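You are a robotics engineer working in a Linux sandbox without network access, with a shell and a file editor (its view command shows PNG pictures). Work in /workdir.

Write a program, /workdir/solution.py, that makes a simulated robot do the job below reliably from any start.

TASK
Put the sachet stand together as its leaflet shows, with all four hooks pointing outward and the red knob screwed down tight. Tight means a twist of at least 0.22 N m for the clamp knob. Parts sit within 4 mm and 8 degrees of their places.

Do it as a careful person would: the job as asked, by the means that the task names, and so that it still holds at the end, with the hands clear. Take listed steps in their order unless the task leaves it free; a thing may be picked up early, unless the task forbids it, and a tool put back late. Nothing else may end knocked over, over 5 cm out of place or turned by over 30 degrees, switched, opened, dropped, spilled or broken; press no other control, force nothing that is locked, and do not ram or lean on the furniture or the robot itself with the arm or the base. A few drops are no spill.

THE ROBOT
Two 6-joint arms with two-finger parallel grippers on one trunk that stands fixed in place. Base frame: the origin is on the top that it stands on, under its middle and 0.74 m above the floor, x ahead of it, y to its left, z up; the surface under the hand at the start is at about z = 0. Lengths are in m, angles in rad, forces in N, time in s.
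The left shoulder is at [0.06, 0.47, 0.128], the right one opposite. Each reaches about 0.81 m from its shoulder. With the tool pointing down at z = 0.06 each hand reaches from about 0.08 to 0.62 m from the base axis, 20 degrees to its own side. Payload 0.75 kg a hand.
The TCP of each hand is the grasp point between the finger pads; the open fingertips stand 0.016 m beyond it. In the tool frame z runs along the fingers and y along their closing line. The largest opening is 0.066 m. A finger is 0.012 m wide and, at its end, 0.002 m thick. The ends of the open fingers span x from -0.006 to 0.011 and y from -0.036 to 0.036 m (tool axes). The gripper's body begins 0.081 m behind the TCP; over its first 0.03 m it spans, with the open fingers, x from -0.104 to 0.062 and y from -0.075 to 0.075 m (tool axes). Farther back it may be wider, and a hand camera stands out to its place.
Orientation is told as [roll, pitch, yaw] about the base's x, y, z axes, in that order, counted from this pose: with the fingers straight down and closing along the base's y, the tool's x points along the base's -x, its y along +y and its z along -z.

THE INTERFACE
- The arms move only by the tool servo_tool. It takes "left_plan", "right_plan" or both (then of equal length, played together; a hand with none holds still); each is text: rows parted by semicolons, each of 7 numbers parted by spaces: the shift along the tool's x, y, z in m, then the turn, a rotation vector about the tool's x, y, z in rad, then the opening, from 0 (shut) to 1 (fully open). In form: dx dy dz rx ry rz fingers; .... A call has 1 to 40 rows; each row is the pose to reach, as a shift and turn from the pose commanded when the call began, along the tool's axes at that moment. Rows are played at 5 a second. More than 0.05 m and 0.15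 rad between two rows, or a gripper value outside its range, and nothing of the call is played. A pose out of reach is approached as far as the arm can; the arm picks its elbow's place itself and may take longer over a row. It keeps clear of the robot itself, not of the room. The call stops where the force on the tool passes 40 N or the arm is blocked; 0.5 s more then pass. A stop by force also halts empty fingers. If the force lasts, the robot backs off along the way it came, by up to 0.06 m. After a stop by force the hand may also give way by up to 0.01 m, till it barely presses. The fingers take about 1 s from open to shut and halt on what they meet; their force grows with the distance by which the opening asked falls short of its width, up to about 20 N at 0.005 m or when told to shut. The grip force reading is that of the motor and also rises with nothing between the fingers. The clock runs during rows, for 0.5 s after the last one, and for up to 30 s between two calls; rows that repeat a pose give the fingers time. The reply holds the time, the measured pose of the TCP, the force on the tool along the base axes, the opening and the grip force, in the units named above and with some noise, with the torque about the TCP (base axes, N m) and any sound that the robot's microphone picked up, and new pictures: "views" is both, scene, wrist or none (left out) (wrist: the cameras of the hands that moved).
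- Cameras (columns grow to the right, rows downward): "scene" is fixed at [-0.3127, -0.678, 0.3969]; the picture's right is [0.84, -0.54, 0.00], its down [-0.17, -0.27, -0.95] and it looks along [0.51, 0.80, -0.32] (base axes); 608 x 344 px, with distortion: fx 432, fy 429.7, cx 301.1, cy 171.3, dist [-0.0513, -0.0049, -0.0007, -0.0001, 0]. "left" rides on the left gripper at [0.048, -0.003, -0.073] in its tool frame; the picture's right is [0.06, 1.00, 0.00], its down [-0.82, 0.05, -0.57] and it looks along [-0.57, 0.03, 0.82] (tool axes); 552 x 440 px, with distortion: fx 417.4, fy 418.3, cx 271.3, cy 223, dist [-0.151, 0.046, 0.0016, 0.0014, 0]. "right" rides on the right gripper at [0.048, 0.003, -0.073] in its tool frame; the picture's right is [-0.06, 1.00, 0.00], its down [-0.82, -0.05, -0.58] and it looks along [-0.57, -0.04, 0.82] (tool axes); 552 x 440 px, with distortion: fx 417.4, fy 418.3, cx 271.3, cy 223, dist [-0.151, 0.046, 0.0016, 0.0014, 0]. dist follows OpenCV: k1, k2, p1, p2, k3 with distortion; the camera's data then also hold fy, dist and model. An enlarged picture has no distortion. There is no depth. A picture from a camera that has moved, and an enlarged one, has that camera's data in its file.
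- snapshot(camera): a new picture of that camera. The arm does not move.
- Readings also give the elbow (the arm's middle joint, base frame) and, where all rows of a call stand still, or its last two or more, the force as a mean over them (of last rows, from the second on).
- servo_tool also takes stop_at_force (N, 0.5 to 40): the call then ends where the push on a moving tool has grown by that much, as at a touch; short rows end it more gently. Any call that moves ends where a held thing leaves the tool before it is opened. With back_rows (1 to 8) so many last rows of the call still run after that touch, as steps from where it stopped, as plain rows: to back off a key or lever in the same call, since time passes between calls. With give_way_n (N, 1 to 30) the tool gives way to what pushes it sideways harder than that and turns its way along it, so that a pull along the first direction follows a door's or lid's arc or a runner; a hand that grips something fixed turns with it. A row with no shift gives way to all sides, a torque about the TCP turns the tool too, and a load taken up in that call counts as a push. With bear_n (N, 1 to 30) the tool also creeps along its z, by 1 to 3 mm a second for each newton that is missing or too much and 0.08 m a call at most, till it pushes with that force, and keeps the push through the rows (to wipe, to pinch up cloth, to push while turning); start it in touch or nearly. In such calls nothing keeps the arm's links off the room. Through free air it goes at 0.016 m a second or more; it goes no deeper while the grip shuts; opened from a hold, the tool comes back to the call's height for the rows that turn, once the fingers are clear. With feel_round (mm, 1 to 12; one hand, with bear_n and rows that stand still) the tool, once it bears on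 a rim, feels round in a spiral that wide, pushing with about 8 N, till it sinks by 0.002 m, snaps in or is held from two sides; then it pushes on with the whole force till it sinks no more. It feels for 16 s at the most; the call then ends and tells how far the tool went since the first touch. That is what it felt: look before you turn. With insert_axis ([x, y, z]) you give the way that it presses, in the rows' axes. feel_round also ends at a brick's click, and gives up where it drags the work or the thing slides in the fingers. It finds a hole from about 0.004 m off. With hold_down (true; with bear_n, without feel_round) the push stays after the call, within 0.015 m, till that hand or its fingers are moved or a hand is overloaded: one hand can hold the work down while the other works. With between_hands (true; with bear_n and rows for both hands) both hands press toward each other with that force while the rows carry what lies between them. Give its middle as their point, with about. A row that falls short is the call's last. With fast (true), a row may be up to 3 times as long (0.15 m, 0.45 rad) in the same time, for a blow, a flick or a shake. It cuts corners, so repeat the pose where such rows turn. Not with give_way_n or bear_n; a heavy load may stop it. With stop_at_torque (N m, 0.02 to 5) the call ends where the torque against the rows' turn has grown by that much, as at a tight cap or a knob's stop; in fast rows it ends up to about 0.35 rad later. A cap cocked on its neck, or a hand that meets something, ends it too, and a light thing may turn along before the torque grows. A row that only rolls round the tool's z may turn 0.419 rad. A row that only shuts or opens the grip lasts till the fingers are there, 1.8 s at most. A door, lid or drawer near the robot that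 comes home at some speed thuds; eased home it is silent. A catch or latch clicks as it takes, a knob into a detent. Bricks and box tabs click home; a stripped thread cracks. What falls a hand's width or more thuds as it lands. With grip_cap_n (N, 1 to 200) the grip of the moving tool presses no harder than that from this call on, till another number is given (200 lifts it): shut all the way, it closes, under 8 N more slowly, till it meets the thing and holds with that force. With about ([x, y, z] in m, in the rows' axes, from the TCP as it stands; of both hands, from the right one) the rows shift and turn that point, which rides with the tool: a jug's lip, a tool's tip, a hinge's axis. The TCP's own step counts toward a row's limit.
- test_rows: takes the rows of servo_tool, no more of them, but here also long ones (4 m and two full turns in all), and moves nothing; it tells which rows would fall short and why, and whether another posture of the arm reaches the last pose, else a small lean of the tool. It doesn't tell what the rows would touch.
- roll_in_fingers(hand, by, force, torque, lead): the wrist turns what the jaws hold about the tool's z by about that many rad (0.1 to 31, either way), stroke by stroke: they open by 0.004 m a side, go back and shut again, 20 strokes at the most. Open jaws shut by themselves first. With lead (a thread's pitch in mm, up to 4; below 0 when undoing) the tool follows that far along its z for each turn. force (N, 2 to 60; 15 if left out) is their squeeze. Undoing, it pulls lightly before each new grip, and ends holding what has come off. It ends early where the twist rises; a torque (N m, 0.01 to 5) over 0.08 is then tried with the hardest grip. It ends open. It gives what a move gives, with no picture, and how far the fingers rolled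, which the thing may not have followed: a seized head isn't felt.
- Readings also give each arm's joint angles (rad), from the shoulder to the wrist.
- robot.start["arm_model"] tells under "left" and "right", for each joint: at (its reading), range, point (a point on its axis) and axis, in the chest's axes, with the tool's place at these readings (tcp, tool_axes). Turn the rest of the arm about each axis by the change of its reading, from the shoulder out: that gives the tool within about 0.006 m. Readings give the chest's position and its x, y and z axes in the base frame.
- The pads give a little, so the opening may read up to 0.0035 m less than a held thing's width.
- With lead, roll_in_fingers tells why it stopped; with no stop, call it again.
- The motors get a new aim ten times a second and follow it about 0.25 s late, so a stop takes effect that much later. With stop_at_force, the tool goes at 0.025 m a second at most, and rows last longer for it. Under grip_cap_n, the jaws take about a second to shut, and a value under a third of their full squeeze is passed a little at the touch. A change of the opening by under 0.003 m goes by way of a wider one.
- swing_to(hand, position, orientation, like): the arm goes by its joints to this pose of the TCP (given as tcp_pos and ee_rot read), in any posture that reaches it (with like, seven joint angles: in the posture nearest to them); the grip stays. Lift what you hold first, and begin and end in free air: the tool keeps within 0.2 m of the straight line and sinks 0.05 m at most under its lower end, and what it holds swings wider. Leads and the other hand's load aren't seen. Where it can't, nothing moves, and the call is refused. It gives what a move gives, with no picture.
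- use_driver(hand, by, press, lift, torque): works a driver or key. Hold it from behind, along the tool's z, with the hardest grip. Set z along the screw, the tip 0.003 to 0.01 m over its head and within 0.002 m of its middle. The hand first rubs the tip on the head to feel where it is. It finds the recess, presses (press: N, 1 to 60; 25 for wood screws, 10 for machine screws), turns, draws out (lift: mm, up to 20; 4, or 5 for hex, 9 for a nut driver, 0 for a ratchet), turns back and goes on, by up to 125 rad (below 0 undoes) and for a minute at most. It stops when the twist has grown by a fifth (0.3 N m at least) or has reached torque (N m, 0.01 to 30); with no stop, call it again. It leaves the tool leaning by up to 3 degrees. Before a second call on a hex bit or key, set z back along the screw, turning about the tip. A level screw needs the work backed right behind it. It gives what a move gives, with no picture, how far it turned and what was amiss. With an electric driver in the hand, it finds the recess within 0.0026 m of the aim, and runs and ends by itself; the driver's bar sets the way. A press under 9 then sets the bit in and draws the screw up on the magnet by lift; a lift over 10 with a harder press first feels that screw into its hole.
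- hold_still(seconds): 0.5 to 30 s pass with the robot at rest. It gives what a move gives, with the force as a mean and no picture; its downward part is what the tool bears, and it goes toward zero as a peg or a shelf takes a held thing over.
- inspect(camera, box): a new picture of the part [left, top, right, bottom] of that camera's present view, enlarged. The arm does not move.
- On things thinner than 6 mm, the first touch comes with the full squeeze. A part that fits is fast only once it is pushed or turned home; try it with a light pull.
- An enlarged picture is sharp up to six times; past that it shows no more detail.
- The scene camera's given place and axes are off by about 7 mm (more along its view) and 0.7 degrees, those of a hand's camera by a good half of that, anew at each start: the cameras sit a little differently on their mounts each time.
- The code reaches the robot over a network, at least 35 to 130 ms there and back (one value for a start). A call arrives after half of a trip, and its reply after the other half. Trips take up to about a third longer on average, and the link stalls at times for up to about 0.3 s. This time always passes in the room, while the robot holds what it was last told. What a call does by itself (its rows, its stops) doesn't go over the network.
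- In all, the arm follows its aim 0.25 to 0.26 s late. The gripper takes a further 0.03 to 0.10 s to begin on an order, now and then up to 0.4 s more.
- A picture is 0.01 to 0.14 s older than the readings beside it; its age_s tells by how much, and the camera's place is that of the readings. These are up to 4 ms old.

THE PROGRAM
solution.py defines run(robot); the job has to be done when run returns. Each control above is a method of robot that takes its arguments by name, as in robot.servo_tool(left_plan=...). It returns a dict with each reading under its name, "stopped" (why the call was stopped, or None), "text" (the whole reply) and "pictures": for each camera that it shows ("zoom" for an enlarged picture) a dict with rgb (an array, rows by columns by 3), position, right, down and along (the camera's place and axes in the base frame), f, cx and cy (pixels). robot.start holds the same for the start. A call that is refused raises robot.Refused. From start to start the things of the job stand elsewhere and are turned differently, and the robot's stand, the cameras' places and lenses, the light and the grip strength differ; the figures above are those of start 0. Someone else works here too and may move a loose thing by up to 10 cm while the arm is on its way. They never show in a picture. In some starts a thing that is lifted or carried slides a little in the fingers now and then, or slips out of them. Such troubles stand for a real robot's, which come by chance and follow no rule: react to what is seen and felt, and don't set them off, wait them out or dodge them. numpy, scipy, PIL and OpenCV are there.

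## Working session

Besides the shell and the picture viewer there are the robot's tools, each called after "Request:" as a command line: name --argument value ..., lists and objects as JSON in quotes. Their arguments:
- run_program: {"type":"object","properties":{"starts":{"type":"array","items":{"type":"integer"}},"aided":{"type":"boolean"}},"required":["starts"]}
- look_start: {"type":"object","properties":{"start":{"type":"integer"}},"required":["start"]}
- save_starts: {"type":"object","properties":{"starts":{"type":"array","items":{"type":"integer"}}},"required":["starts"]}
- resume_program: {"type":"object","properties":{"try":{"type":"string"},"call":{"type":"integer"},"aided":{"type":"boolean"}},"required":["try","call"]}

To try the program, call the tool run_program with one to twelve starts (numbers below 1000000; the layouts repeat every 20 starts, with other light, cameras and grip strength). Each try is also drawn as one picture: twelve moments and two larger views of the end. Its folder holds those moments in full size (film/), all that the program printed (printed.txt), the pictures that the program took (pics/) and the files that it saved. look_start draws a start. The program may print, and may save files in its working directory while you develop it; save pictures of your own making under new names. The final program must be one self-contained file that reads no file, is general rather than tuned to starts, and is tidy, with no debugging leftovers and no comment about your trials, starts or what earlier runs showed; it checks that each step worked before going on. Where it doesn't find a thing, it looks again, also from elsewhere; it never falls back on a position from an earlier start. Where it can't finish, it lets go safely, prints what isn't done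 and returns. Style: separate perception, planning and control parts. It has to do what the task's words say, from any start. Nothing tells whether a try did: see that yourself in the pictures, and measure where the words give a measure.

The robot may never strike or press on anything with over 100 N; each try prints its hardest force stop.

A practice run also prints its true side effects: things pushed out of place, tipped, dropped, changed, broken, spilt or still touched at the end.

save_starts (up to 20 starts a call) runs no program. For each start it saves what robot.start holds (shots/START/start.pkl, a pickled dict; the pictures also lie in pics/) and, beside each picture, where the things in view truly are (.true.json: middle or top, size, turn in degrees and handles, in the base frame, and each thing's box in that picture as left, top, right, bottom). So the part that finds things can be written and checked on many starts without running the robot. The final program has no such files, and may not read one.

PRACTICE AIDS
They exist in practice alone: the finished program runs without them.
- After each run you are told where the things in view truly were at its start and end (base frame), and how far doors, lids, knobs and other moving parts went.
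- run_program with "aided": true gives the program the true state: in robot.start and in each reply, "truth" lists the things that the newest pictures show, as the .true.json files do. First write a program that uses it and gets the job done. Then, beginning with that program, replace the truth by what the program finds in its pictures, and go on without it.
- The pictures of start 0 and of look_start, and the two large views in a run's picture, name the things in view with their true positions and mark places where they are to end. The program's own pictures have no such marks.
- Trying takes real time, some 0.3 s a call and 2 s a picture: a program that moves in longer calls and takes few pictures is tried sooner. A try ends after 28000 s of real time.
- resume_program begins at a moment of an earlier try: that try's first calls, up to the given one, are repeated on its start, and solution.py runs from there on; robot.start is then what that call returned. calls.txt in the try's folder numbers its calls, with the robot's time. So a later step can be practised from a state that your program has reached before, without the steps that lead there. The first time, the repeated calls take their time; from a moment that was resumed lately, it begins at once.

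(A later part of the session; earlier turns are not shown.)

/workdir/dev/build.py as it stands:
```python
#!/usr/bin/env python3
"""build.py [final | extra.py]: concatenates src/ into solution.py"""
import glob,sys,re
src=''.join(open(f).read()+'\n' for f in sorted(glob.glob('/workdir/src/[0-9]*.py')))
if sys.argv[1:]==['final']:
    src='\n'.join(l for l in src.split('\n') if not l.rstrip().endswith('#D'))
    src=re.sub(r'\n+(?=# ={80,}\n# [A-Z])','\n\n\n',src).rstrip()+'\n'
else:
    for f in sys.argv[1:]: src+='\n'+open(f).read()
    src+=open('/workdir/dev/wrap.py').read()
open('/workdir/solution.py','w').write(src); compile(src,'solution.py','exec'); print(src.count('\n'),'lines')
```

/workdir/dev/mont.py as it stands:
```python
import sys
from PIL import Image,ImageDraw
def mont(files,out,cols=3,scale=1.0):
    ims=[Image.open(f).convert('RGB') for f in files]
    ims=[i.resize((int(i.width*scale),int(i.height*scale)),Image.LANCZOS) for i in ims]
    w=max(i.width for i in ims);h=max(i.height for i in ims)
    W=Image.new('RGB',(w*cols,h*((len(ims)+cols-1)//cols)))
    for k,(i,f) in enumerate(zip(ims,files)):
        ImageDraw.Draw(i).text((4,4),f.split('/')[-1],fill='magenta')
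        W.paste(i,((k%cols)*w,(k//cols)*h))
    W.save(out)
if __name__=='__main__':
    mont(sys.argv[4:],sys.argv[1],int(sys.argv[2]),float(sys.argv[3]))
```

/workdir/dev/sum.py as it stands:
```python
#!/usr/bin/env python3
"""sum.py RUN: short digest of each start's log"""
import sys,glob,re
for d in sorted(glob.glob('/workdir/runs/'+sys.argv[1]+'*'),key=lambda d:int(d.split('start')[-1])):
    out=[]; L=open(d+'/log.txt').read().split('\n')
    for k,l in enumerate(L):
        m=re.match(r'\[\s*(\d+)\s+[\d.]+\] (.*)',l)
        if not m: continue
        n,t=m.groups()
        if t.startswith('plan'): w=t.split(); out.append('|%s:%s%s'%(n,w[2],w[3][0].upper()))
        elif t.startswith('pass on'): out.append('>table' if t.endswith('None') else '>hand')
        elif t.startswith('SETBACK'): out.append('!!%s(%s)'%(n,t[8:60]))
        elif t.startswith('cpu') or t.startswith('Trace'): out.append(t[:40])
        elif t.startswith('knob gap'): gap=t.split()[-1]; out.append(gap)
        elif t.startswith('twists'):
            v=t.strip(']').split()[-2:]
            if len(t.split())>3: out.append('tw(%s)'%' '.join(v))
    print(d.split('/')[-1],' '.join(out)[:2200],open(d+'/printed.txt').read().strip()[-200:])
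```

```bash
cd /workdir && cat src/35_world* src/40_vision*
```

```text
# ======================================================================================
# Models: the state of the work
# ======================================================================================


class World:
    """What is known of the hands and of the things on the table."""

    def __init__(self, start):
        self.hands = [Hand(side, start) for side in ("left", "right")]
        self.parts = [Part(kind) for kind in (BOARD, LEAFLET, FOOT, POST, HUB, KNOB, HOOK, HOOK, HOOK, HOOK)]
        self.board, self.leaflet, self.foot, self.post, self.hub, self.knob, *self.hooks = self.parts
        self.kit = [self.post, self.hub, self.knob, *self.hooks]  # what has to be built onto the foot
        self.knob_tight = False

    def other(self, hand):
        return self.hands[hand is self.hands[0]]

    def things(self, *without):
        return [TRUNK_BASE, TRUNK] + [part for part in self.parts if part.frame is not None and part not in without]

    def stand(self):
        """The foot and what has been built onto it, each part after its parent."""
        return [self.foot] + [part for part in self.parts if part.parent]

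    def undone(self):
        steps = [f"{part.kind.name} not in place" for part in self.kit if not part.parent]
        return steps + ["knob not tight"] * (not self.knob_tight)

    def level(self, points):
        """Height of the surface under points."""
        on_board = (np.abs(apply(inv(self.board.frame), points)[..., :2]) < BOARD_HALF).all(-1)
        on_foot = np.linalg.norm((points - self.foot.frame[:3, 3])[..., :2], axis=-1) < FOOT_RADIUS - 2 * MM
        return np.where(on_foot, BOARD_HEIGHT + FOOT_HEIGHT, on_board * BOARD_HEIGHT)

    def rested(self, kind, frame):
        """The pose into which a loose thing sinks from one that is nearly right."""
        for limit in (10 * DEG, 4 * DEG):
            balance, points = apply(frame, kind.balance), apply(frame, kind.shape.probes)
            arms = points - balance
            room = points[:, 2] - self.level(points)
            sinking = -np.c_[np.ones(len(arms)), arms[:, 1], -arms[:, 0]]
            rise, *tilt = linprog((1, 0, 0), sinking, room, bounds=[(None, None)] + [(-limit, limit)] * 2).x
            frame = shift(balance + rise * Z) @ frame_of([0, 0, 0, *tilt, 0]) @ shift(-balance) @ frame
        return frame
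# ======================================================================================
# Perception: fitting shapes to the edges in pictures
# ======================================================================================

SEARCH_LIMIT = 120  # pixels
CONVINCING, SURE = 0.55, 0.72  # shares of an outline that lie on edges


class View:
    """One picture, with its lens, the robot's bodies that screen it and the maps that the edge search reads."""

    def __init__(self, picture, camera, screens=(), riders=()):
        self.camera, self.fixed_screens = camera, list(screens)
        self.riders = [body.moved(inv(camera.frame)) for body in riders]
        self.rgb = picture["rgb"]
        self.size = np.array(self.rgb.shape[1::-1])
        self.focal = np.array([picture["f"], picture.get("fy", picture["f"])])
        self.centre = np.array([picture["cx"], picture["cy"]])
        self.dist = np.asarray(picture.get("dist", np.zeros(5)), float)
        colour = cv2.GaussianBlur(self.rgb.astype(np.float32), (0, 0), 0.7)
        r, g, b = np.moveaxis(colour, 2, 0)
        total = r + g + b + 30
        yellow = np.clip(((g - b) - 0.6 * np.abs(r - g)) / total * 6 - 0.25, 0, 1)
        red = np.clip(((r - g) - np.maximum(g - b, 0)) / total * 6 - 0.2, 0, 1)
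        wood = np.clip((r - b) / total * 8 - 0.3, 0, 1)
        self.shade = np.sqrt(colour / 255 + 0.01)
        self.tint = np.dstack([yellow, red, wood]).astype(np.float32)
        self.heeded = np.ones(self.rgb.shape[:2], bool)  # the pixels whose edges count
        self.fields = {}

    @property
    def screens(self):
        return self.fixed_screens + [body.moved(self.camera.frame) for body in self.riders]

    def edge_fields(self, coarse):
        """Smoothed edge directions on a grid that is coarse pixels wide: two maps for each paint."""
        if coarse not in self.fields:
            gx, gy = (cv2.Sobel(self.shade, -1, i, 1 - i, scale=0.25) for i in (1, 0))
            power = (gx * gx + gy * gy).sum(2) + 0.025 ** 2
            maps = [(gx * gx - gy * gy).sum(2) / power, 2 * (gx * gy).sum(2) / power]
            for tint in np.moveaxis(self.tint, 2, 0):
                gx, gy = (cv2.Sobel(tint, -1, i, 1 - i, scale=-0.25) for i in (1, 0))
                maps += [g / np.sqrt(gx * gx + gy * gy + 0.15 ** 2) for g in (gx, gy)]
            free = self.searched()
            smooth = [cv2.GaussianBlur(m * free, (0, 0), 0.6 * coarse)[::coarse, ::coarse] for m in maps]
            self.fields[coarse] = np.pad(smooth, ((0, 0), *[(SEARCH_LIMIT // coarse + 2,) * 2] * 2))
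        return self.fields[coarse]

    def covered(self, bodies, border):
        """Mask of the pixels that the bodies cover, with a border so many pixels wide."""
        mask = np.zeros(self.heeded.shape, np.uint8)
        for body in bodies:
            for solid in body.shape.solids:
                points = apply(inv(self.camera.frame) @ body.frame, solid.probes)
                points = points[points[:, 2] > 0.7 * np.linalg.norm(points[:, :2], axis=1)]
                if len(points) > 2:
                    cv2.fillConvexPoly(mask, cv2.convexHull(np.rint(self.project(points)).astype(np.int32)), 1)
        return widened(mask, border)

    def searched(self):
        return self.heeded & ~self.covered(self.screens, 3)

    def changes(self, earlier):
        """Mask of what has changed since an earlier view from about the same place."""
        pixels = np.indices(self.size).T
        sources = earlier.pixels(self.on_level(pixels, 0.01)).reshape(pixels.shape).astype(np.float32)
        then, kernel = cv2.remap(earlier.shade, sources, None, cv2.INTER_LINEAR), np.ones((5, 5))
        then *= np.median(self.shade / (then + 1e-6), (0, 1))
        excess = np.maximum(cv2.erode(then, kernel) - self.shade, self.shade - cv2.dilate(then, kernel)).max(2)
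        return widened(cv2.blur(excess.clip(0, 0.08), (3, 3)) > 0.03, 7)

    def project(self, points):
        """Pixels of points that are given in the camera's axes."""
        x, y = (points[:, :2] / np.maximum(points[:, 2:], 1e-3)).T
        k1, k2, p1, p2, _ = self.dist
        r2 = np.minimum(x * x + y * y, 1.5)
        scale = 1 + k1 * r2 + k2 * r2 * r2
        bent = np.c_[x * scale + 2 * p1 * x * y + p2 * (r2 + 2 * x * x),
                     y * scale + 2 * p2 * x * y + p1 * (r2 + 2 * y * y)]
        return bent * self.focal + self.centre

    def pixels(self, points):
        return self.project(apply(inv(self.camera.frame), np.atleast_2d(points)))

    def on_level(self, pixels, height):
        """Points at this height that the pixels show."""
        matrix = np.array([[self.focal[0], 0, self.centre[0]], [0, self.focal[1], self.centre[1]], [0, 0, 1]])
        flat = cv2.undistortPoints(np.reshape(pixels, (-1, 1, 2)).astype(float), matrix, self.dist)[:, 0]
        rays = np.c_[flat, np.ones(len(flat))] @ self.camera.frame[:3, :3].T
        eye = self.camera.frame[:3, 3]
        return eye + rays * (height - eye[2]) / np.minimum(rays[:, 2:], -1e-3)

    def outline(self, body, blockers=(), step=5.0):
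        return Outline(self, body, [*self.screens, *blockers], step)

    def contains(self, pixels, border=3):
        return ((pixels >= border) & (pixels <= self.size - 1 - border)).all(-1)

    def shows(self, points, blockers=(), border=3):
        """Which points lie in the picture with nothing in front of them."""
        points = np.atleast_2d(points)
        seen = apply(inv(self.camera.frame), points)
        shown = (seen[:, 2] > 0.015) & self.contains(self.project(seen), border)
        shown[shown] = unhidden(self.camera.frame[:3, 3], points[shown], [*self.screens, *blockers])
        return shown

    def scale(self, point):
        """Pixels per metre at a point."""
        return self.focal[0] / np.linalg.norm(point - self.camera.frame[:3, 3])


def widened(mask, border):
    return cv2.dilate(mask.astype(np.uint8), np.ones((2 * border + 1,) * 2)) > 0


def unhidden(eye, points, blockers):
    free = np.ones(len(points), bool)
    rays = unit(points - eye)
    for body in blockers:
        offset = body.centre - eye
        if not (offset @ offset - np.maximum(rays @ offset, 0) ** 2 < (body.shape.radius + 3 * body.margin) ** 2).any():
            continue
        back = inv(body.frame)
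        local_eye, local = apply(back, eye), apply(back, points)
        for solid in body.shape.solids:
            free[free] = ~solid.hides(local_eye, local[free], body.margin)
    return free


class Outline:
    """Sample points on the edges of a body that a view should show."""

    def __init__(self, view, body, blockers=(), step=5.0):
        shape = body.shape
        to_camera = inv(view.camera.frame) @ body.frame
        eye = inv(to_camera)[:3, 3]
        tail, head = shape.points[shape.tail], shape.points[shape.head]
        sight = unit(eye - (tail + head) / 2)
        left, right = (shape.left * sight).sum(1), (shape.right * sight).sum(1)
        border = left * right < 0
        edges = np.flatnonzero(border | (shape.crease & (left > 0.05) & (right > 0.05)))
        depth = np.minimum(apply(to_camera, tail[edges])[:, 2], apply(to_camera, head[edges])[:, 2])
        across = np.linalg.norm(np.cross(head[edges] - tail[edges], sight[edges]), axis=1)
        steps = np.minimum(across * view.focal[0] / np.maximum(depth, 0.04) / step, 250)
        counts = np.diff(np.floor(np.r_[0.5, 0.5 + np.cumsum(steps)])).astype(int)
        edge = np.repeat(edges, counts)
        rank = np.arange(len(edge)) - np.repeat(np.cumsum(counts) - counts, counts)
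        share = ((rank + 0.5) / np.repeat(counts, counts))[:, None]
        points = tail[edge] * (1 - share) + head[edge] * share
        bulge = unit(shape.left[edge] + shape.right[edge])
        sideways = unit(np.cross(head[edge] - tail[edge], eye - points))
        bulge[border[edge]] = (sideways * np.sign((sideways * bulge).sum(1, keepdims=True)))[border[edge]]
        points += bulge * shape.rounding[edge, None]
        seen = apply(to_camera, points)
        keep = (seen[:, 2] > 0.015) & view.contains(view.project(seen))
        for k, solid in enumerate(shape.solids):
            test = keep & (shape.owner[edge] != k)
            buried = (solid.gap(points[test]) < 0.05 * MM) & (shape.owner[edge[test]] < len(shape.solids))
            keep[test] = ~(buried | solid.hides(eye, points[test], 0.0))
        others = [other for other in blockers if other is not body]
        keep[keep] = unhidden(view.camera.frame[:3, 3], apply(body.frame, points[keep]), others)
        self.view, self.body = view, body
        self.edge, self.share, self.points, self.bulge = edge[keep], share[keep], points[keep], bulge[keep]
        self.weight = np.where(shape.paint[self.edge] == WIRE, 0.2, np.where(border[self.edge], 1.0, 0.5))
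        self.paint = np.where(border[self.edge], shape.paint[self.edge], PLAIN)
        self.pixels = view.project(seen[keep])
        self.heeded = view.heeded[tuple(self.pixels.astype(int).T[::-1])]

        def moved(direction):
            return view.project(apply(to_camera, self.points + 0.1 * MM * unit(direction))) - self.pixels

        self.along = unit(moved(head[self.edge] - tail[self.edge]))
        self.normals = self.along[:, ::-1] * (1, -1)
        outward = (moved(self.bulge) * self.normals).sum(1)
        self.normals[outward < 0] *= -1

    def contrast(self, reach):
        """Strength of an edge at each whole-pixel offset along each normal."""
        offsets = np.arange(-reach - 1, reach + 2)

        def slopes(image):
            total = 0
            for side in (-1.5, 0, 1.5):
                at = (self.pixels + side * self.along)[:, None] + offsets[:, None] * self.normals[:, None]
                total = total + cv2.remap(image, at.astype(np.float32), None, cv2.INTER_LINEAR,
                                          borderMode=cv2.BORDER_REPLICATE)
            return (total[:, :-2] - total[:, 2:]) / 3

        strength = np.linalg.norm(slopes(self.view.shade), axis=2)
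        tint = slopes(self.view.tint)
        for paint in (YELLOW, RED, WOOD):
            rows = self.paint == paint
            falling = cv2.blur(tint[rows, :, paint - 1], (3, 1)) if rows.any() else 0
            strength[rows] *= 0.35 + np.clip(falling * 6, -0.3, 1.5)
        return strength

    def match(self, reach, displacement=0.0):
        """Find the picture's edge near each sample, displaced as told; sets found (pixels) and trust (0 to 1)."""
        self.pixels = self.pixels + displacement
        self.found, self.trust = self.pixels, np.zeros(len(self.pixels))
        if len(self.pixels):
            strength = self.contrast(reach + 1)
            before, middle, after = strength[:, :-2], strength[:, 1:-1], strength[:, 2:]
            offsets = np.arange(-reach, reach + 1)
            merit = np.sqrt(middle) * ((middle >= before) & (middle > after)) * np.exp(-(offsets / (reach + 1.0)) ** 2)
            best = np.arange(len(merit)), merit.argmax(1)
            a, b, c = before[best], middle[best], after[best]
            offset = offsets[best[1]] + np.clip(0.5 * (c - a) / np.maximum(2 * b - a - c, 1e-6), -0.5, 0.5)
            self.found = self.pixels + offset[:, None] * self.normals
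            self.trust = np.clip((b - 0.012) / 0.04, 0, 1) * (merit[best] > 0) * self.heeded
        return self

    def misfit(self):
        """Distances in pixels to the found edges, and their change with the body's and the camera's pose."""
        to_camera = inv(self.view.camera.frame) @ self.body.frame
        seen = apply(to_camera, self.points)
        errors = ((self.view.project(seen) - self.found) * self.normals).sum(1)
        scaled = self.normals * self.view.focal / seen[:, 2:]
        pull = np.c_[scaled, -(scaled * seen[:, :2]).sum(1) / seen[:, 2]]
        local = pull @ to_camera[:3, :3]
        return errors, np.c_[local, np.cross(self.points, local)], -np.c_[pull, np.cross(seen, pull)]

    def hits(self):
        return (self.trust * (np.abs(self.misfit()[0]) < 1.2)) @ self.weight


def best_shift(outlines, reach, coarse=2):
    """The shift in pixels that lays outlines best on the edges of their common picture, and its score."""
    samples = [(outline.pixels, outline.normals, outline.paint) for outline in outlines]
    pixels, normals, paints = map(np.concatenate, zip(*samples))
    if len(pixels) < 8:
        return np.zeros(2), 0.0
    cells = max(1, int(min(reach, SEARCH_LIMIT) / coarse))
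    corner = SEARCH_LIMIT // coarse + 2 - cells
    fields = outlines[0].view.edge_fields(coarse)[:, corner:, corner:]
    windows = np.lib.stride_tricks.sliding_window_view(fields, (2 * cells + 1,) * 2, (1, 2))
    total = np.zeros((2 * cells + 1,) * 2, np.float32)
    for (u, v), (x, y), paint in zip(np.rint(pixels / coarse).astype(int), normals.tolist(), paints):
        if paint in (YELLOW, RED, WOOD):
            total += 1.5 * x * windows[2 * paint, v, u] + 1.5 * y * windows[2 * paint + 1, v, u]
        else:
            total += (x * x - y * y) * windows[0, v, u] + 2 * x * y * windows[1, v, u]
    offsets = np.arange(-cells, cells + 1)
    total *= 1 - 0.08 * (offsets ** 2 + offsets[:, None] ** 2) / cells ** 2
    row, column = np.unravel_index(total.argmax(), total.shape)
    return offsets[[column, row]] * float(coarse), float(total.max()) / (len(pixels) + 10)


class Tie:
    """Expected pose of a body in the axes of an anchor body or of the base, and how sure that is.

    The deviations count in the anchor's axes at the body's origin, or else in a pivot frame on the body.
    """

    def __init__(self, subject, sigma, anchor=None, frame=None, pivot=None):
        self.subject, self.sigma, self.anchor = subject, sigma, anchor
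        self.frame = self.present() if frame is None else frame
        self.pivot = pose(self.frame[:3, :3].T) if pivot is None else pivot
        self.axes = adjoint(inv(self.pivot))

    def origin(self):
        return IDENTITY if self.anchor is None else self.anchor.frame

    def present(self):
        return inv(self.origin()) @ self.subject.frame

    def scatter(self):
        """Put the body at a random pose that the tie allows."""
        deviation = frame_of(RANDOM.normal(0, self.sigma))
        self.subject.frame = self.origin() @ self.frame @ self.pivot @ deviation @ inv(self.pivot)

    def misfit(self):
        slopes = [(self.subject, self.axes), (self.anchor, -self.axes @ adjoint(inv(self.present())))]
        return twist_of(inv(self.frame @ self.pivot) @ self.present() @ self.pivot), 1 / self.sigma ** 2, slopes


class OffsetTie:
    """Keeps a hand's joint offsets small."""

    def __init__(self, hand):
        self.subject = hand.offsets

    def misfit(self):
        return self.subject.angles, np.full(6, (2.5 * DEG) ** -2), [(self.subject, np.eye(6))]


class ArmTie:
    """A hand's camera is where the joint readings, their offsets and the camera's mount put it."""

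    def __init__(self, camera, hand, sigma):
        self.subject, self.hand, self.q, self.sigma = camera, hand, hand.q, sigma

    def misfit(self):
        expected = self.hand.tool_at(self.q) @ self.hand.mount.frame
        by_joints = np.kron(np.eye(2), expected[:3, :3].T) @ self.hand.jacobian(self.q, expected[:3, 3])
        slopes = [(self.subject, np.eye(6)), (self.hand.mount, -np.eye(6)), (self.hand.offsets, -by_joints)]
        return twist_of(inv(expected) @ self.subject.frame), 1 / self.sigma ** 2, slopes


def adjust(ties, outlines, noise, tolerance):
    """One step of least squares for the ties' subjects; edges farther off than tolerance pixels count less."""
    free = list(dict.fromkeys(tie.subject for tie in ties))
    columns = {subject: slice(6 * k, 6 * k + 6) for k, subject in enumerate(free)}
    terms = [tie.misfit() for tie in ties]
    for outline in outlines:
        errors, by_body, by_camera = outline.misfit()
        weights = outline.weight * outline.trust / (1 + (errors / tolerance) ** 2) ** 2 / noise ** 2
        terms.append((errors, weights, [(outline.body, by_body), (outline.view.camera, by_camera)]))
    normal, gradient = np.zeros((6 * len(free),) * 2), np.zeros(6 * len(free))
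    for errors, weights, slopes in terms:
        slopes = [(columns[subject], slope) for subject, slope in slopes if subject in columns]
        for rows, slope in slopes:
            gradient[rows] += slope.T @ (errors * weights)
            for other_rows, other in slopes:
                normal[rows, other_rows] += slope.T @ (other * weights[:, None])
    for subject, change in zip(free, np.linalg.solve(normal, -gradient).reshape(-1, 6)):
        subject.move(change)


def fit(sights, ties, blockers=(), reaches=(8, 5, 3, 2), step=5.0, matched=()):
    """Move the ties' subjects until each (view, body) in sights lies on its picture's edges; returns the outlines."""
    for reach in reaches:
        outlines = [view.outline(body, blockers, step).match(reach) for view, body in sights]
        for share in (0.5, 0.35, 0.25):
            adjust(ties, [*outlines, *matched], 2 * share * reach, share * reach)
    return outlines


def support(outlines, doubt=3):
    """Share of the outlines' samples that lie on an edge of their picture; a few samples prove little."""
    return sum(outline.hits() for outline in outlines) / (sum(outline.weight.sum() for outline in outlines) + doubt)


def evidence(outlines):
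    """Samples that lie on an edge, less half of those that do not."""
    return sum(1.5 * outline.hits() - 0.5 * outline.weight.sum() for outline in outlines)


Attempt = collections.namedtuple("Attempt", "evidence support outlines ties frames")


class Study:
    """A fit that grows step by step: what has been matched stays in it."""

    def __init__(self, blockers, ties=()):
        self.blockers, self.ties, self.outlines = blockers, list(ties), []

    def snap(self, views, bodies, ties):
        """Slide the bodies' outlines as a whole onto each picture, and move the ties' subjects to suit."""
        outlines = []
        for view in views:
            group = [view.outline(body, self.blockers) for body in bodies]
            largest = max(group, key=lambda outline: len(outline.points)).body
            pixels, _ = best_shift(group, 12 * MM * view.scale(largest.centre))
            outlines += [outline.match(4, pixels) for outline in group]
        for tolerance in (np.inf, 12, 5):
            adjust(ties, outlines + self.outlines, 3, tolerance)

    def attempt(self, views, bodies, unsure, number):
        """One fit: the first from where things are, later ones from starts scattered as the unsure ties allow."""
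        ties = list(dict.fromkeys(self.ties + unsure))
        for tie in unsure if number > 1 else ():
            tie.scatter()
        if number:
            self.snap(views if number % 2 else [views[number // 2 % len(views)]], bodies, ties)
        outlines = fit(list(itertools.product(views, bodies)), ties, self.blockers, (8, 5, 3, 2), matched=self.outlines)
        return Attempt(evidence(outlines), support(outlines), outlines, ties, frames_of(ties))

    def add(self, views, bodies, unsure, tries, wider=None):
        """Fit bodies in views, if need be with wider ties; all is undone if no view bears the best attempt out."""
        start, attempts = frames_of(self.ties + unsure), []
        for number in range(tries * (4 if wider else 1)):
            put_back(start)
            attempts.append(self.attempt(views, bodies, unsure if number < tries else wider, number))
            best = max(attempts, key=lambda attempt: attempt.evidence - 4 * (attempt.ties != attempts[0].ties))
            if number and best.support > (SURE if number < tries - 1 else CONVINCING):
                break
        put_back(best.frames)
        shares = {view: support([outline for outline in best.outlines if outline.view is view], 2 + 2 * len(views))
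                  for view in views}
        log("   study", bodies[-1].kind.name, len(attempts), [round(float(share), 2) for share in shares.values()])  #D
        if max(shares.values()) < CONVINCING - 0.05:
            put_back(start)
            return False
        self.ties = best.ties
        self.outlines += [outline for outline in best.outlines if shares[outline.view] > 0.3]
        return True

    def polish(self):
        sights = [(outline.view, outline.body) for outline in self.outlines]
        self.outlines = fit(sights, self.ties, self.blockers, (4, 3, 2, 2), 4)


def frames_of(ties):
    return {tie.subject: tie.subject.frame for tie in ties}


def put_back(frames):
    for body, frame in frames.items():
        body.frame = frame
```

```bash
cd /workdir && P=runs/027_start108/pics; python3 dev/mont.py tmp/a.png 3 1.0 $P/006_scene.png $P/032_right.png $P/036_right.png $P/040_right.png $P/044_right.png $P/048_right.png $P/052_right.png $P/423_scene.png $P/425_right.png; python3 dev/mont.py tmp/b.png 3 1.0 $P/316_right.png $P/320_right.png $P/373_right.png $P/377_right.png $P/419_right.png $P/550_right.png $P/554_right.png $P/506_scene.png $P/508_right.png
```

```text
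(no output)
```

View /workdir/tmp/a.png

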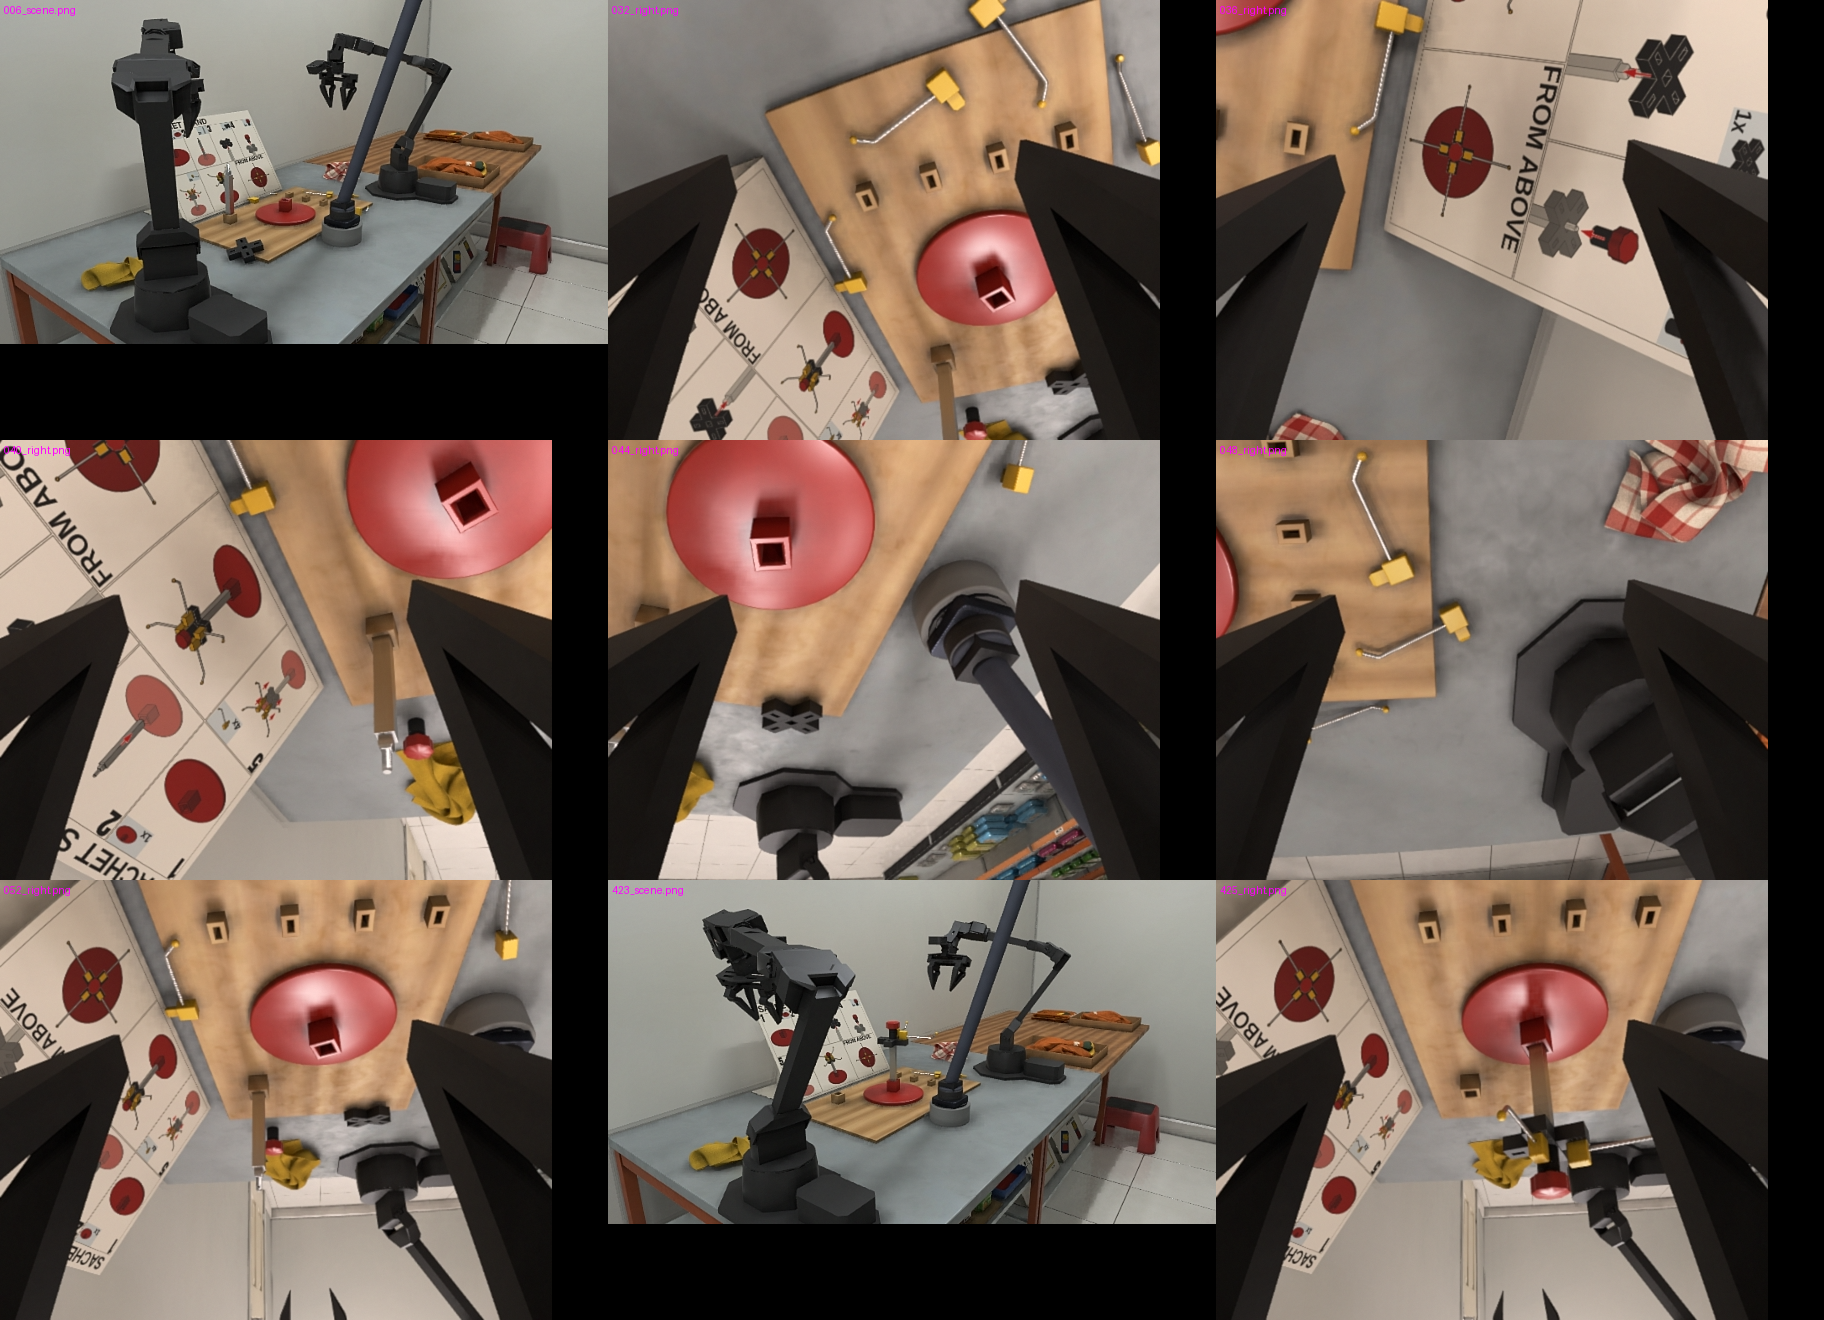

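View /workdir/tmp/b.png

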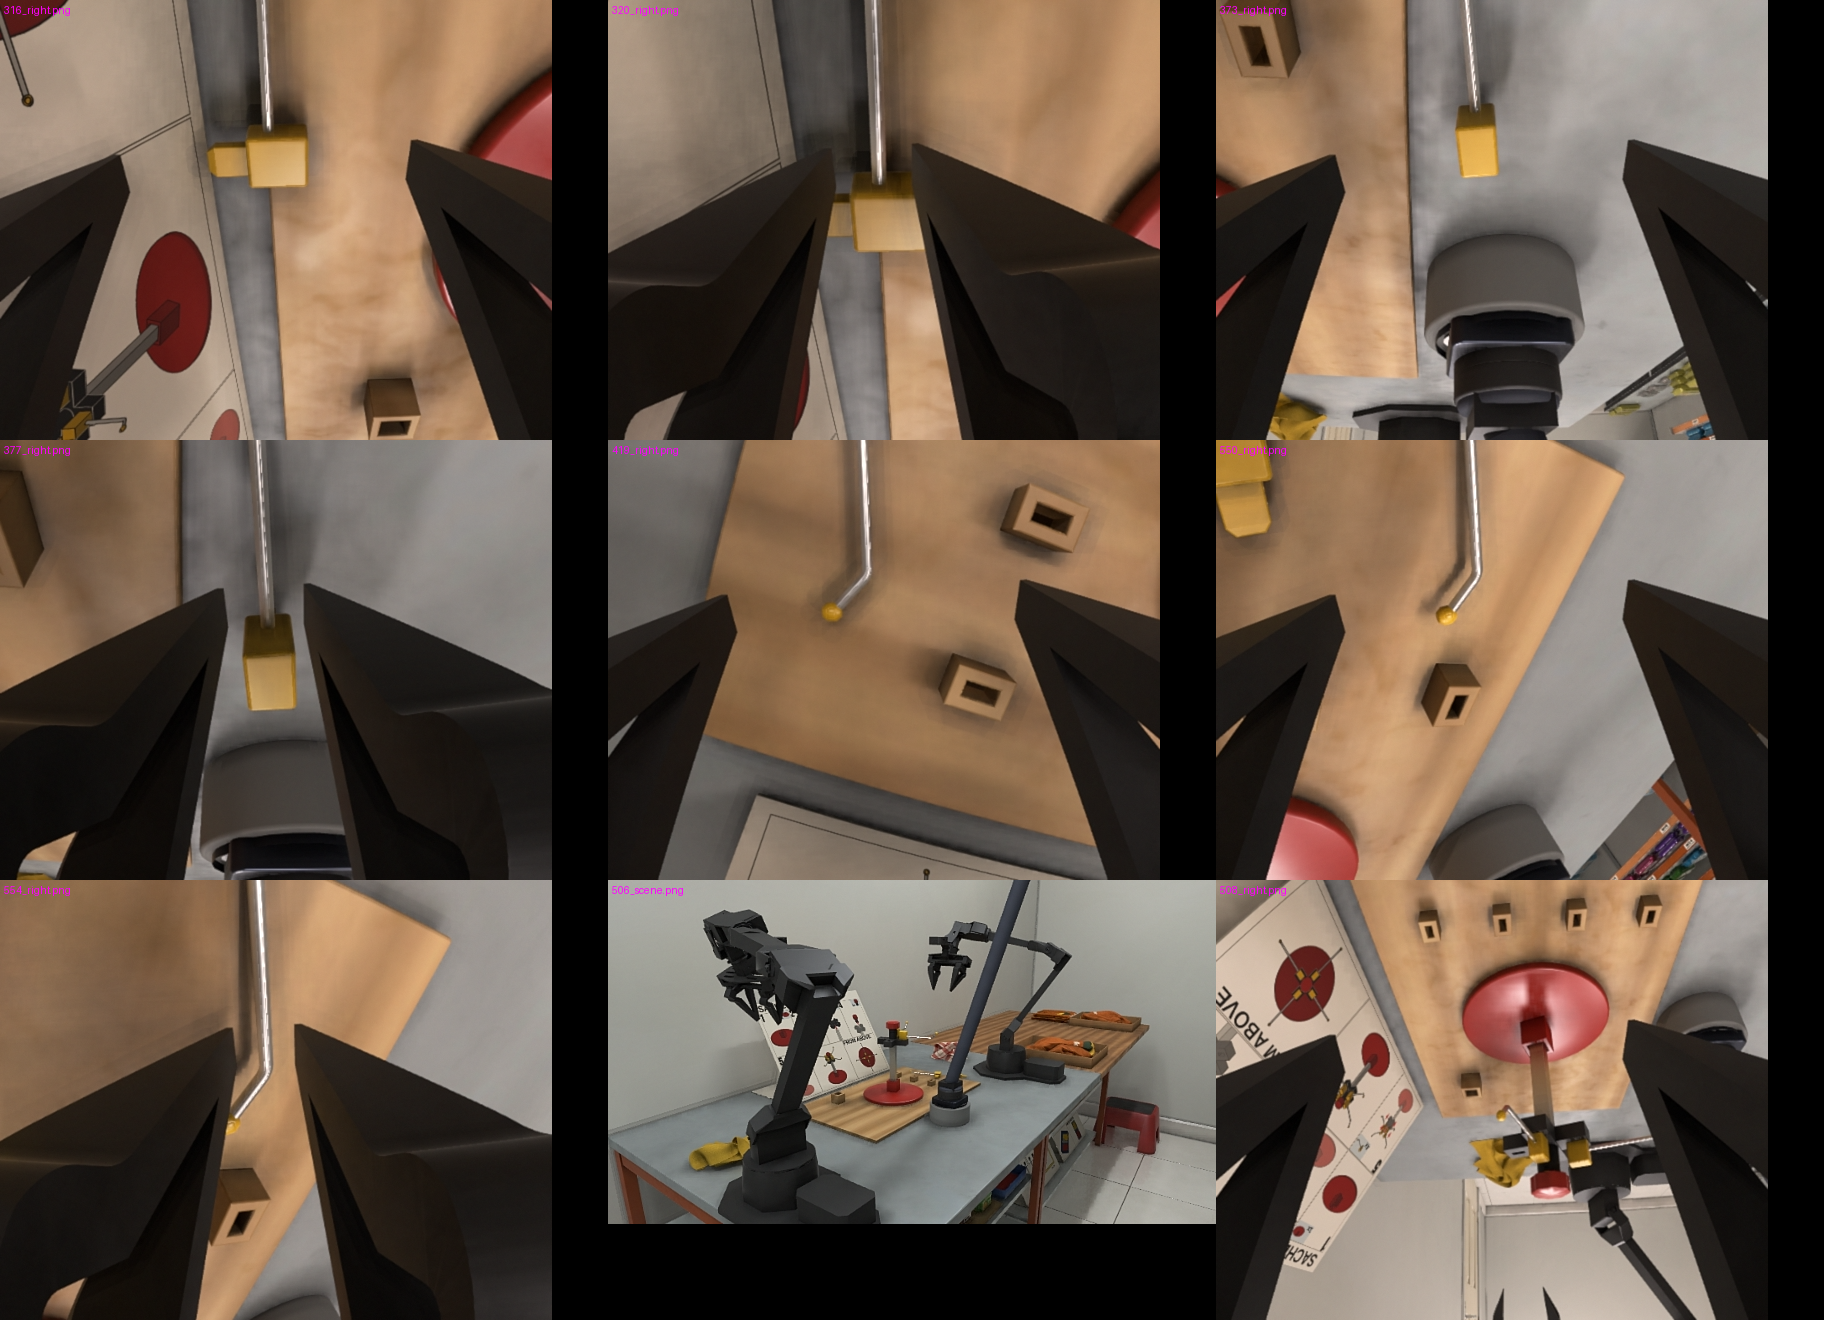

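```bash
cd /workdir && cp solution.py tmp/final_027.py && python3 dev/build.py
```

```text
2473 lines
```

Request:
run_program --starts '[108,107]' --aided true

```text
start 108: the program ran to its end; ended at 871 s after 530 calls; force stops 0; side effects: none; picture: runs/028_start108/film.png
truly, at the start (base frame, m): stand foot middle [0.204, -0.033, 0.033], turned 109.0 degrees; square post middle [0.294, 0.095, 0.092], turned -90.0 degrees; cross hub middle [0.126, 0.217, 0.017], turned -124.0 degrees; display hook middle [0.236, -0.236, 0.016], turned 20.0 degrees; display hook middle [0.038, -0.18, 0.007], turned -79.0 degrees; display hook middle [0.361, -0.112, 0.016], turned -91.0 degrees; clamp knob middle [0.29, 0.276, 0.024], turned -54.0 degrees; stand leaflet middle [0.479, -0.035, 0.133], turned -90.0 degrees; stand kit board middle [0.209, -0.035, 0.017], turned -90.0 degrees; yellow duster middle [0.265, 0.435, 0.014]; red dishcloth middle [0.298, -0.514, 0.019]
truly, at the end (base frame, m): stand foot middle [0.204, -0.033, 0.033], turned 109.0 degrees; square post middle [0.204, -0.033, 0.108], turned 19.0 degrees; cross hub middle [0.204, -0.033, 0.168], turned 107.0 degrees; display hook middle [0.183, 0.035, 0.18], turned 107.0 degrees; display hook middle [0.225, -0.101, 0.18], turned -73.0 degrees; display hook middle [0.272, -0.013, 0.18], turned 17.0 degrees; display hook middle [0.136, -0.054, 0.18], turned -163.0 degrees; clamp knob middle [0.204, -0.033, 0.199], turned 42.0 degrees; yellow duster middle [0.265, 0.435, 0.014]; red dishcloth middle [0.298, -0.514, 0.019]; stand kit board middle [0.209, -0.035, 0.017], turned -90.0 degrees; stand leaflet middle [0.479, -0.035, 0.133], turned -90.0 degrees

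start 107: the program ran to its end; ended at 974 s after 603 calls; force stops 0; side effects: none; picture: runs/028_start107/film.png
truly, at the start (base frame, m): stand foot middle [0.215, -0.003, 0.033], turned -54.0 degrees; square post middle [0.394, 0.095, 0.092], turned -90.0 degrees; cross hub middle [0.269, 0.186, 0.017], turned 52.0 degrees; display hook middle [0.214, -0.265, 0.014], turned 82.0 degrees; display hook middle [0.435, -0.159, 0.016], turned 82.0 degrees; display hook middle [0.339, -0.244, 0.016], turned -104.0 degrees; display hook middle [0.159, -0.262, 0.01], turned -82.0 degrees; clamp knob middle [0.417, 0.279, 0.024], turned -97.0 degrees; stand kit board middle [0.309, -0.035, 0.017], turned -90.0 degrees; stand leaflet middle [0.579, -0.035, 0.133], turned -90.0 degrees; yellow duster middle [0.364, 0.435, 0.014]
truly, at the end (base frame, m): stand foot middle [0.215, -0.003, 0.033], turned -54.0 degrees; square post middle [0.215, -0.003, 0.108], turned -54.0 degrees; cross hub middle [0.215, -0.003, 0.168], turned 34.0 degrees; display hook middle [0.175, 0.056, 0.18], turned 124.0 degrees; display hook middle [0.275, 0.037, 0.18], turned 34.0 degrees; display hook middle [0.256, -0.062, 0.18], turned -56.0 degrees; display hook middle [0.156, -0.043, 0.18], turned -146.0 degrees; clamp knob middle [0.215, -0.003, 0.199], turned -171.0 degrees; yellow duster middle [0.364, 0.435, 0.014]; stand kit board middle [0.309, -0.035, 0.017], turned -90.0 degrees
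```

```bash
cd /workdir && python3 dev/sum.py 028 | cut -c1-220 | head -60; grep -n -E "search hook|follow hook|study hook|SETBACK|shaken" runs/028_start108/log.txt | cut -c1-200 | head -90; cat dev/wrap.py
```

```text
028_start107 |41:postL |88:hubL |131:knobL >hand 6.5 5.5 4.4 3.3 2.3 1.1 tw(0.3 0.44) 0.1 |310:hookR |355:hookL |404:hookR >hand |476:hookR >table |505:hookL >hand cpu 351 s, pictures 226 
028_start108 |41:postL |89:hubL |136:knobL 6.4 5.5 4.5 3.3 2.2 1.1 tw(0.26 0.48) 0.1 |274:hookR |320:hookR |376:hookR >table |400:hookR |446:hookR >hand cpu 375 s, pictures 207 
21:[ 41  82.1] search hook 0.23 [ 254.7  331.6   21.9 -178.9    1.3   -6.2]
22:[ 41  82.1] search hook 0.85 [365.2 -73.1  15.8  70.2 -70.4 -69. ]
23:[ 41  82.1] search hook 0.23 [ 254.7  331.6   21.9 -178.9    1.3   -6.2]
24:[ 41  82.1] search hook 0.27 [253.  330.7   6.1  44.6 100.3 100.5]
25:[ 41  82.1] search hook 0.84 [  30.2 -142.3   16.6   11.1   15.2  -79.3]
26:[ 41  82.1] search hook 0.23 [ 254.7  331.6   21.9 -178.9    1.3   -6.2]
27:[ 41  82.1] search hook 0.27 [253.  330.7   6.1  44.6 100.3 100.5]
28:[ 41  82.1] search hook 0.28 [215.1 395.2  22.2 -10.9 179.4  -0.8]
29:[ 41  82.1] search hook 0.84 [ 194.8 -250.4   15.9   89.8   16.3   17.2]
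30:[ 41  82.1] search hook 0.23 [ 254.7  331.6   21.9 -178.9    1.3   -6.2]
31:[ 41  82.1] search hook 0.27 [253.  330.7   6.1  44.6 100.3 100.5]
32:[ 41  82.1] search hook 0.28 [215.1 395.2  22.2 -10.9 179.4  -0.8]
33:[ 41  82.1] search hook 0.84 [ 137.8 -311.5    8.1   63.5   84.9   91.3]
248:[278 459.4]    study hook 2 [0.78]
249:[278 459.4] follow hook [-0.6  0.9 -1.1 -0.1  0.8  0.4]
251:[282 463.8]    study hook 2 [0.76]
252:[282 463.8] follow hook [-0.3 -0.2 -0.7 -0.7 -1.6  1.9]
255:[292 473.9]    study hook 2 [0.83, 0.71, 0.6]
262:[297 483.8]    study hook 2 [0.75, 0.78, 0.51]
270:[304 493.8]    study hook 2 [0.68, 0.81, 0.68]
277:[309 500.2]    study hook 2 [0.71, 0.81, 0.68]
284:[314 507.7]    study hook 2 [0.78, 0.87, 0.68]
291:[320 515.7]    study hook 2 [0.79, 0.82, 0.6]
296:[324 531.5]    study hook 5 [0.74]
297:[324 531.5] follow hook [ 4.   3.  -0.3 -0.4 -0.3  1.2]
299:[328 536.0]    study hook 2 [0.87]
300:[328 536.0] follow hook [-0.7  0.9 -0.6  0.9 -1.5 -0.5]
303:[338 544.7]    study hook 2 [0.8, 0.52, 0.64]
307:[344 559.2]    study hook 2 [0.88]
308:[344 559.2]    study hook 2 [0.85]
309:[344 559.2]    study hook 2 [0.92]
310:[344 559.2]    study hook 2 [0.76, 0.62, 0.68]
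315:[353 569.7]    study hook 2 [0.87]
316:[353 569.7]    study hook 2 [0.83]
317:[353 569.7]    study hook 2 [0.94]
318:[353 569.7]    study hook 2 [0.78, 0.66, 0.7]
323:[360 578.8]    study hook 2 [0.86]
324:[360 578.8]    study hook 2 [0.82]
325:[360 578.8]    study hook 2 [0.9]
326:[360 578.8]    study hook 2 [0.81, 0.62, 0.68]
330:[365 585.2]    study hook 2 [0.87]
331:[365 585.2]    study hook 2 [0.81]
332:[365 585.2]    study hook 2 [0.92]
333:[365 585.2]    study hook 2 [0.74, 0.66, 0.69]
337:[370 592.6]    study hook 2 [0.86]
338:[370 592.6]    study hook 2 [0.82]
339:[370 592.6]    study hook 2 [0.86]
340:[370 592.6]    study hook 2 [0.82, 0.77, 0.69]
344:[376 601.0]    study hook 2 [0.9]
345:[376 601.0]    study hook 2 [0.84]
346:[376 601.0]    study hook 2 [0.92]
347:[376 601.0]    study hook 2 [0.78, 0.72, 0.71]
352:[380 614.8]    study hook 12 [0.66]
353:[380 614.8] follow hook [ 1.1 -0.1  2.1  0.3  0.5 -0.7]
355:[384 619.8]    study hook 12 [0.57]
356:[384 619.8] follow hook [ 0.8 -0.  -0.  -0.3 -0.2  0.4]
359:[391 626.2]    study hook 10 [0.67, 0.71, 0.27]
364:[396 638.5]    study hook 2 [0.74, 0.55, 0.6]
370:[404 664.5]    study hook 2 [0.79]
371:[404 664.5] follow hook [-0.4  0.3  1.4  0.6  0.6 -2.1]
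373:[408 669.0]    study hook 2 [0.77]
374:[408 669.0] follow hook [-0.   0.3  0.3 -0.4  0.7 -0.5]
377:[418 678.7]    study hook 2 [0.77, 0.0, 0.62]
381:[424 693.8]    study hook 2 [0.87]
382:[424 693.8]    study hook 2 [0.83]
383:[424 693.8]    study hook 2 [0.92]
384:[424 693.8]    study hook 2 [0.68, 0.73, 0.65]
389:[430 702.5]    study hook 2 [0.87]
390:[430 702.5]    study hook 2 [0.84]
391:[430 702.5]    study hook 2 [0.89]
392:[430 702.5]    study hook 2 [0.73, 0.5, 0.62]
396:[435 711.1]    study hook 2 [0.85]
397:[435 711.1]    study hook 2 [0.85]
398:[435 711.1]    study hook 2 [0.89]
399:[435 711.1]    study hook 2 [0.59, 0.71, 0.56]
403:[440 718.7]    study hook 2 [0.87]
404:[440 718.7]    study hook 2 [0.87]
405:[440 718.7]    study hook 2 [0.88]
406:[440 718.7]    study hook 2 [0.63, 0.51, 0.56]
410:[446 728.7]    study hook 2 [0.86]
411:[446 728.7]    study hook 2 [0.85]
412:[446 728.7]    study hook 2 [0.87]
413:[446 728.7]    study hook 2 [0.67, 0.54, 0.66]
418:[450 744.9]    study hook 12 [0.68]
419:[450 744.9] follow hook [-2.5  0.1  3.   0.4 -0.1 -1.3]
421:[454 749.9]    study hook 2 [0.74]
422:[454 749.9] follow hook [ 0.7 -0.3 -0.3  0.2 -0.6 -0.6]
425:[461 755.8]    study hook 2 [0.24, 0.58, 0.53]
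430:[466 769.6]    study hook 2 [0.75, 0.74, 0.61]
433:[470 777.3]    study hook 2 [0.87]

# ---- development wrapper (not part of the final program)
import pickle as _pickle, time as _time, traceback as _tb
np.set_printoptions(precision=3, suppress=True, linewidth=200, legacy="1.25")
_T = [0.0, 0, 0]
_LOG = open("log.txt", "w")
def log(*a): print("[%3d %5.1f]" % (_T[1], _T[0]), *a, flush=True, file=_LOG)
def gname(g): return '[%d,%d,%d|%.1f,%.1f,%.1f|x%+.1f]'%(*(apply(g.frame,FINGERTIP)*1e3).round(),*g.frame[:3,2],g.frame[0,0])
def tw(T): t = twist_of(T); return np.r_[t[:3] * 1e3, t[3:] / DEG].round(1)
def shot(views, bodies, blockers, label):
    ims = []
    for view in views:
        im = view.rgb.copy()
        for b in bodies:
            if b.frame is None: continue
            o = view.outline(b, blockers, 5).match(2)
            if not len(o.pixels): continue
            for p, t, e in zip(o.pixels, o.trust, np.abs(o.misfit()[0])):
                c = (0, 255, 0) if t > .5 and e < 1.2 else (0, 200, 255) if t > .3 and e < 2 else (255, 0, 255)
                cv2.circle(im, tuple((p * 8).astype(int)), 7, c, -1, cv2.LINE_AA, 3)
        im = cv2.resize(im, None, fx=440 / max(im.shape[0], 440), fy=440 / max(im.shape[0], 440), interpolation=cv2.INTER_AREA)[:, :608]
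        ims.append(np.pad(im, ((0, 440 - im.shape[0]), (0, 0 if len(views) < 5 else 608 - im.shape[1]), (0, 0))))
    if len(ims) > 4:
        ims += [ims[0] * 0] * (-len(ims) % 4); im = np.vstack([np.hstack(ims[k:k + 4]) for k in range(0, len(ims), 4)])
    else: im = np.hstack(ims)
    _T[2] += 1
    cv2.imwrite("s%03d_%02d_%s.jpg" % (_T[1], _T[2], label), im[..., ::-1], [1, 92])
class _Recorder:
    def __init__(s, robot, start):
        s._r = robot; s.start = start; s.Refused = robot.Refused; s.calls = [("start", {}, s.slim(start))]; s.last = start
    def slim(s, rep):
        rep = dict(rep)
        if rep.get("pictures"):
            rep["pictures"] = {k: {**p, "rgb": cv2.imencode(".png", p["rgb"], [16, 1])[1].tobytes()} for k, p in rep["pictures"].items()}
        return rep
    def __getattr__(s, name):
        def call(**kw):
            _T[1] += 1
            try: rep = getattr(s._r, name)(**kw)
            except s.Refused as e:
                s.calls.append((name, kw, str(e))); raise
            s.calls.append((name, kw, s.slim(rep))); _T[0] = rep.get("time_s", _T[0]); s.last = rep
            return rep
        return call
_SKIP = ("shape", "kind")
def _pack(job, v):
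    w = job.world
    for k, p in enumerate(w.parts):
        if v is p: return ("part#", k)
    for k, h in enumerate(w.hands):
        if v is h: return ("hand#", k)
    if isinstance(v, Grasp): return ("grasp#", vars(v))
    if isinstance(v, Offsets): return ("offsets#", v.angles)
    if isinstance(v, Body): return ("body#", v.frame)
    return v
def _unpack(job, v):
    if isinstance(v, tuple) and isinstance(v[0], str) and v[0].endswith("#"):
        if v[0] == "part#": return job.world.parts[v[1]]
        if v[0] == "hand#": return job.world.hands[v[1]]
        if v[0] == "body#": return Body(None, v[1])
        if v[0] == "offsets#": o = Offsets(); o.angles = v[1]; return o
        g = Grasp.__new__(Grasp); vars(g).update(v[1]); return g
    return v
def _objects(job): return [job, job.eyes, *job.world.parts, *job.world.hands, *job.arms.values()]
def checkpoint(job, name=""):
    state = [{k: _pack(job, v) for k, v in vars(o).items() if k not in ("shape", "kind", "robot", "world", "eyes", "planner", "arms", "hands", "lenses", "first_views", "first_seen")} for o in _objects(job)]
    _pickle.dump((state, _T[1]), open("ck%03d.pkl" % _T[1], "wb")); log("CHECKPOINT", name)
def restore(job):
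    if not globals().get("RESUME"): return False
    state, _T[1] = _pickle.load(open("/workdir/runs/%s/ck%03d.pkl" % RESUME, "rb"))
    for o, d in zip(_objects(job), state): vars(o).update({k: _unpack(job, v) for k, v in d.items()})
    return True
_run = run
def run(robot):
    start = robot.start
    if globals().get("RESUME"):
        start = _pickle.load(open("/workdir/runs/%s/calls.pkl" % RESUME[0], "rb"))[0][2]
        start["pictures"] = {k: {**p, "rgb": cv2.imdecode(np.frombuffer(p["rgb"], np.uint8), 1)} for k, p in start["pictures"].items()}
    rec = _Recorder(robot, start); t = _time.process_time()
    try: _run(rec)
    except Exception:
        log(_tb.format_exc()); print(_tb.format_exc()[-300:])
    finally:
        log("cpu %.0f s, pictures %d" % (_time.process_time() - t, sum(len(c[2].get("pictures") or ()) for c in rec.calls if isinstance(c[2], dict))))
        _pickle.dump(rec.calls, open("calls.pkl", "wb"))
```

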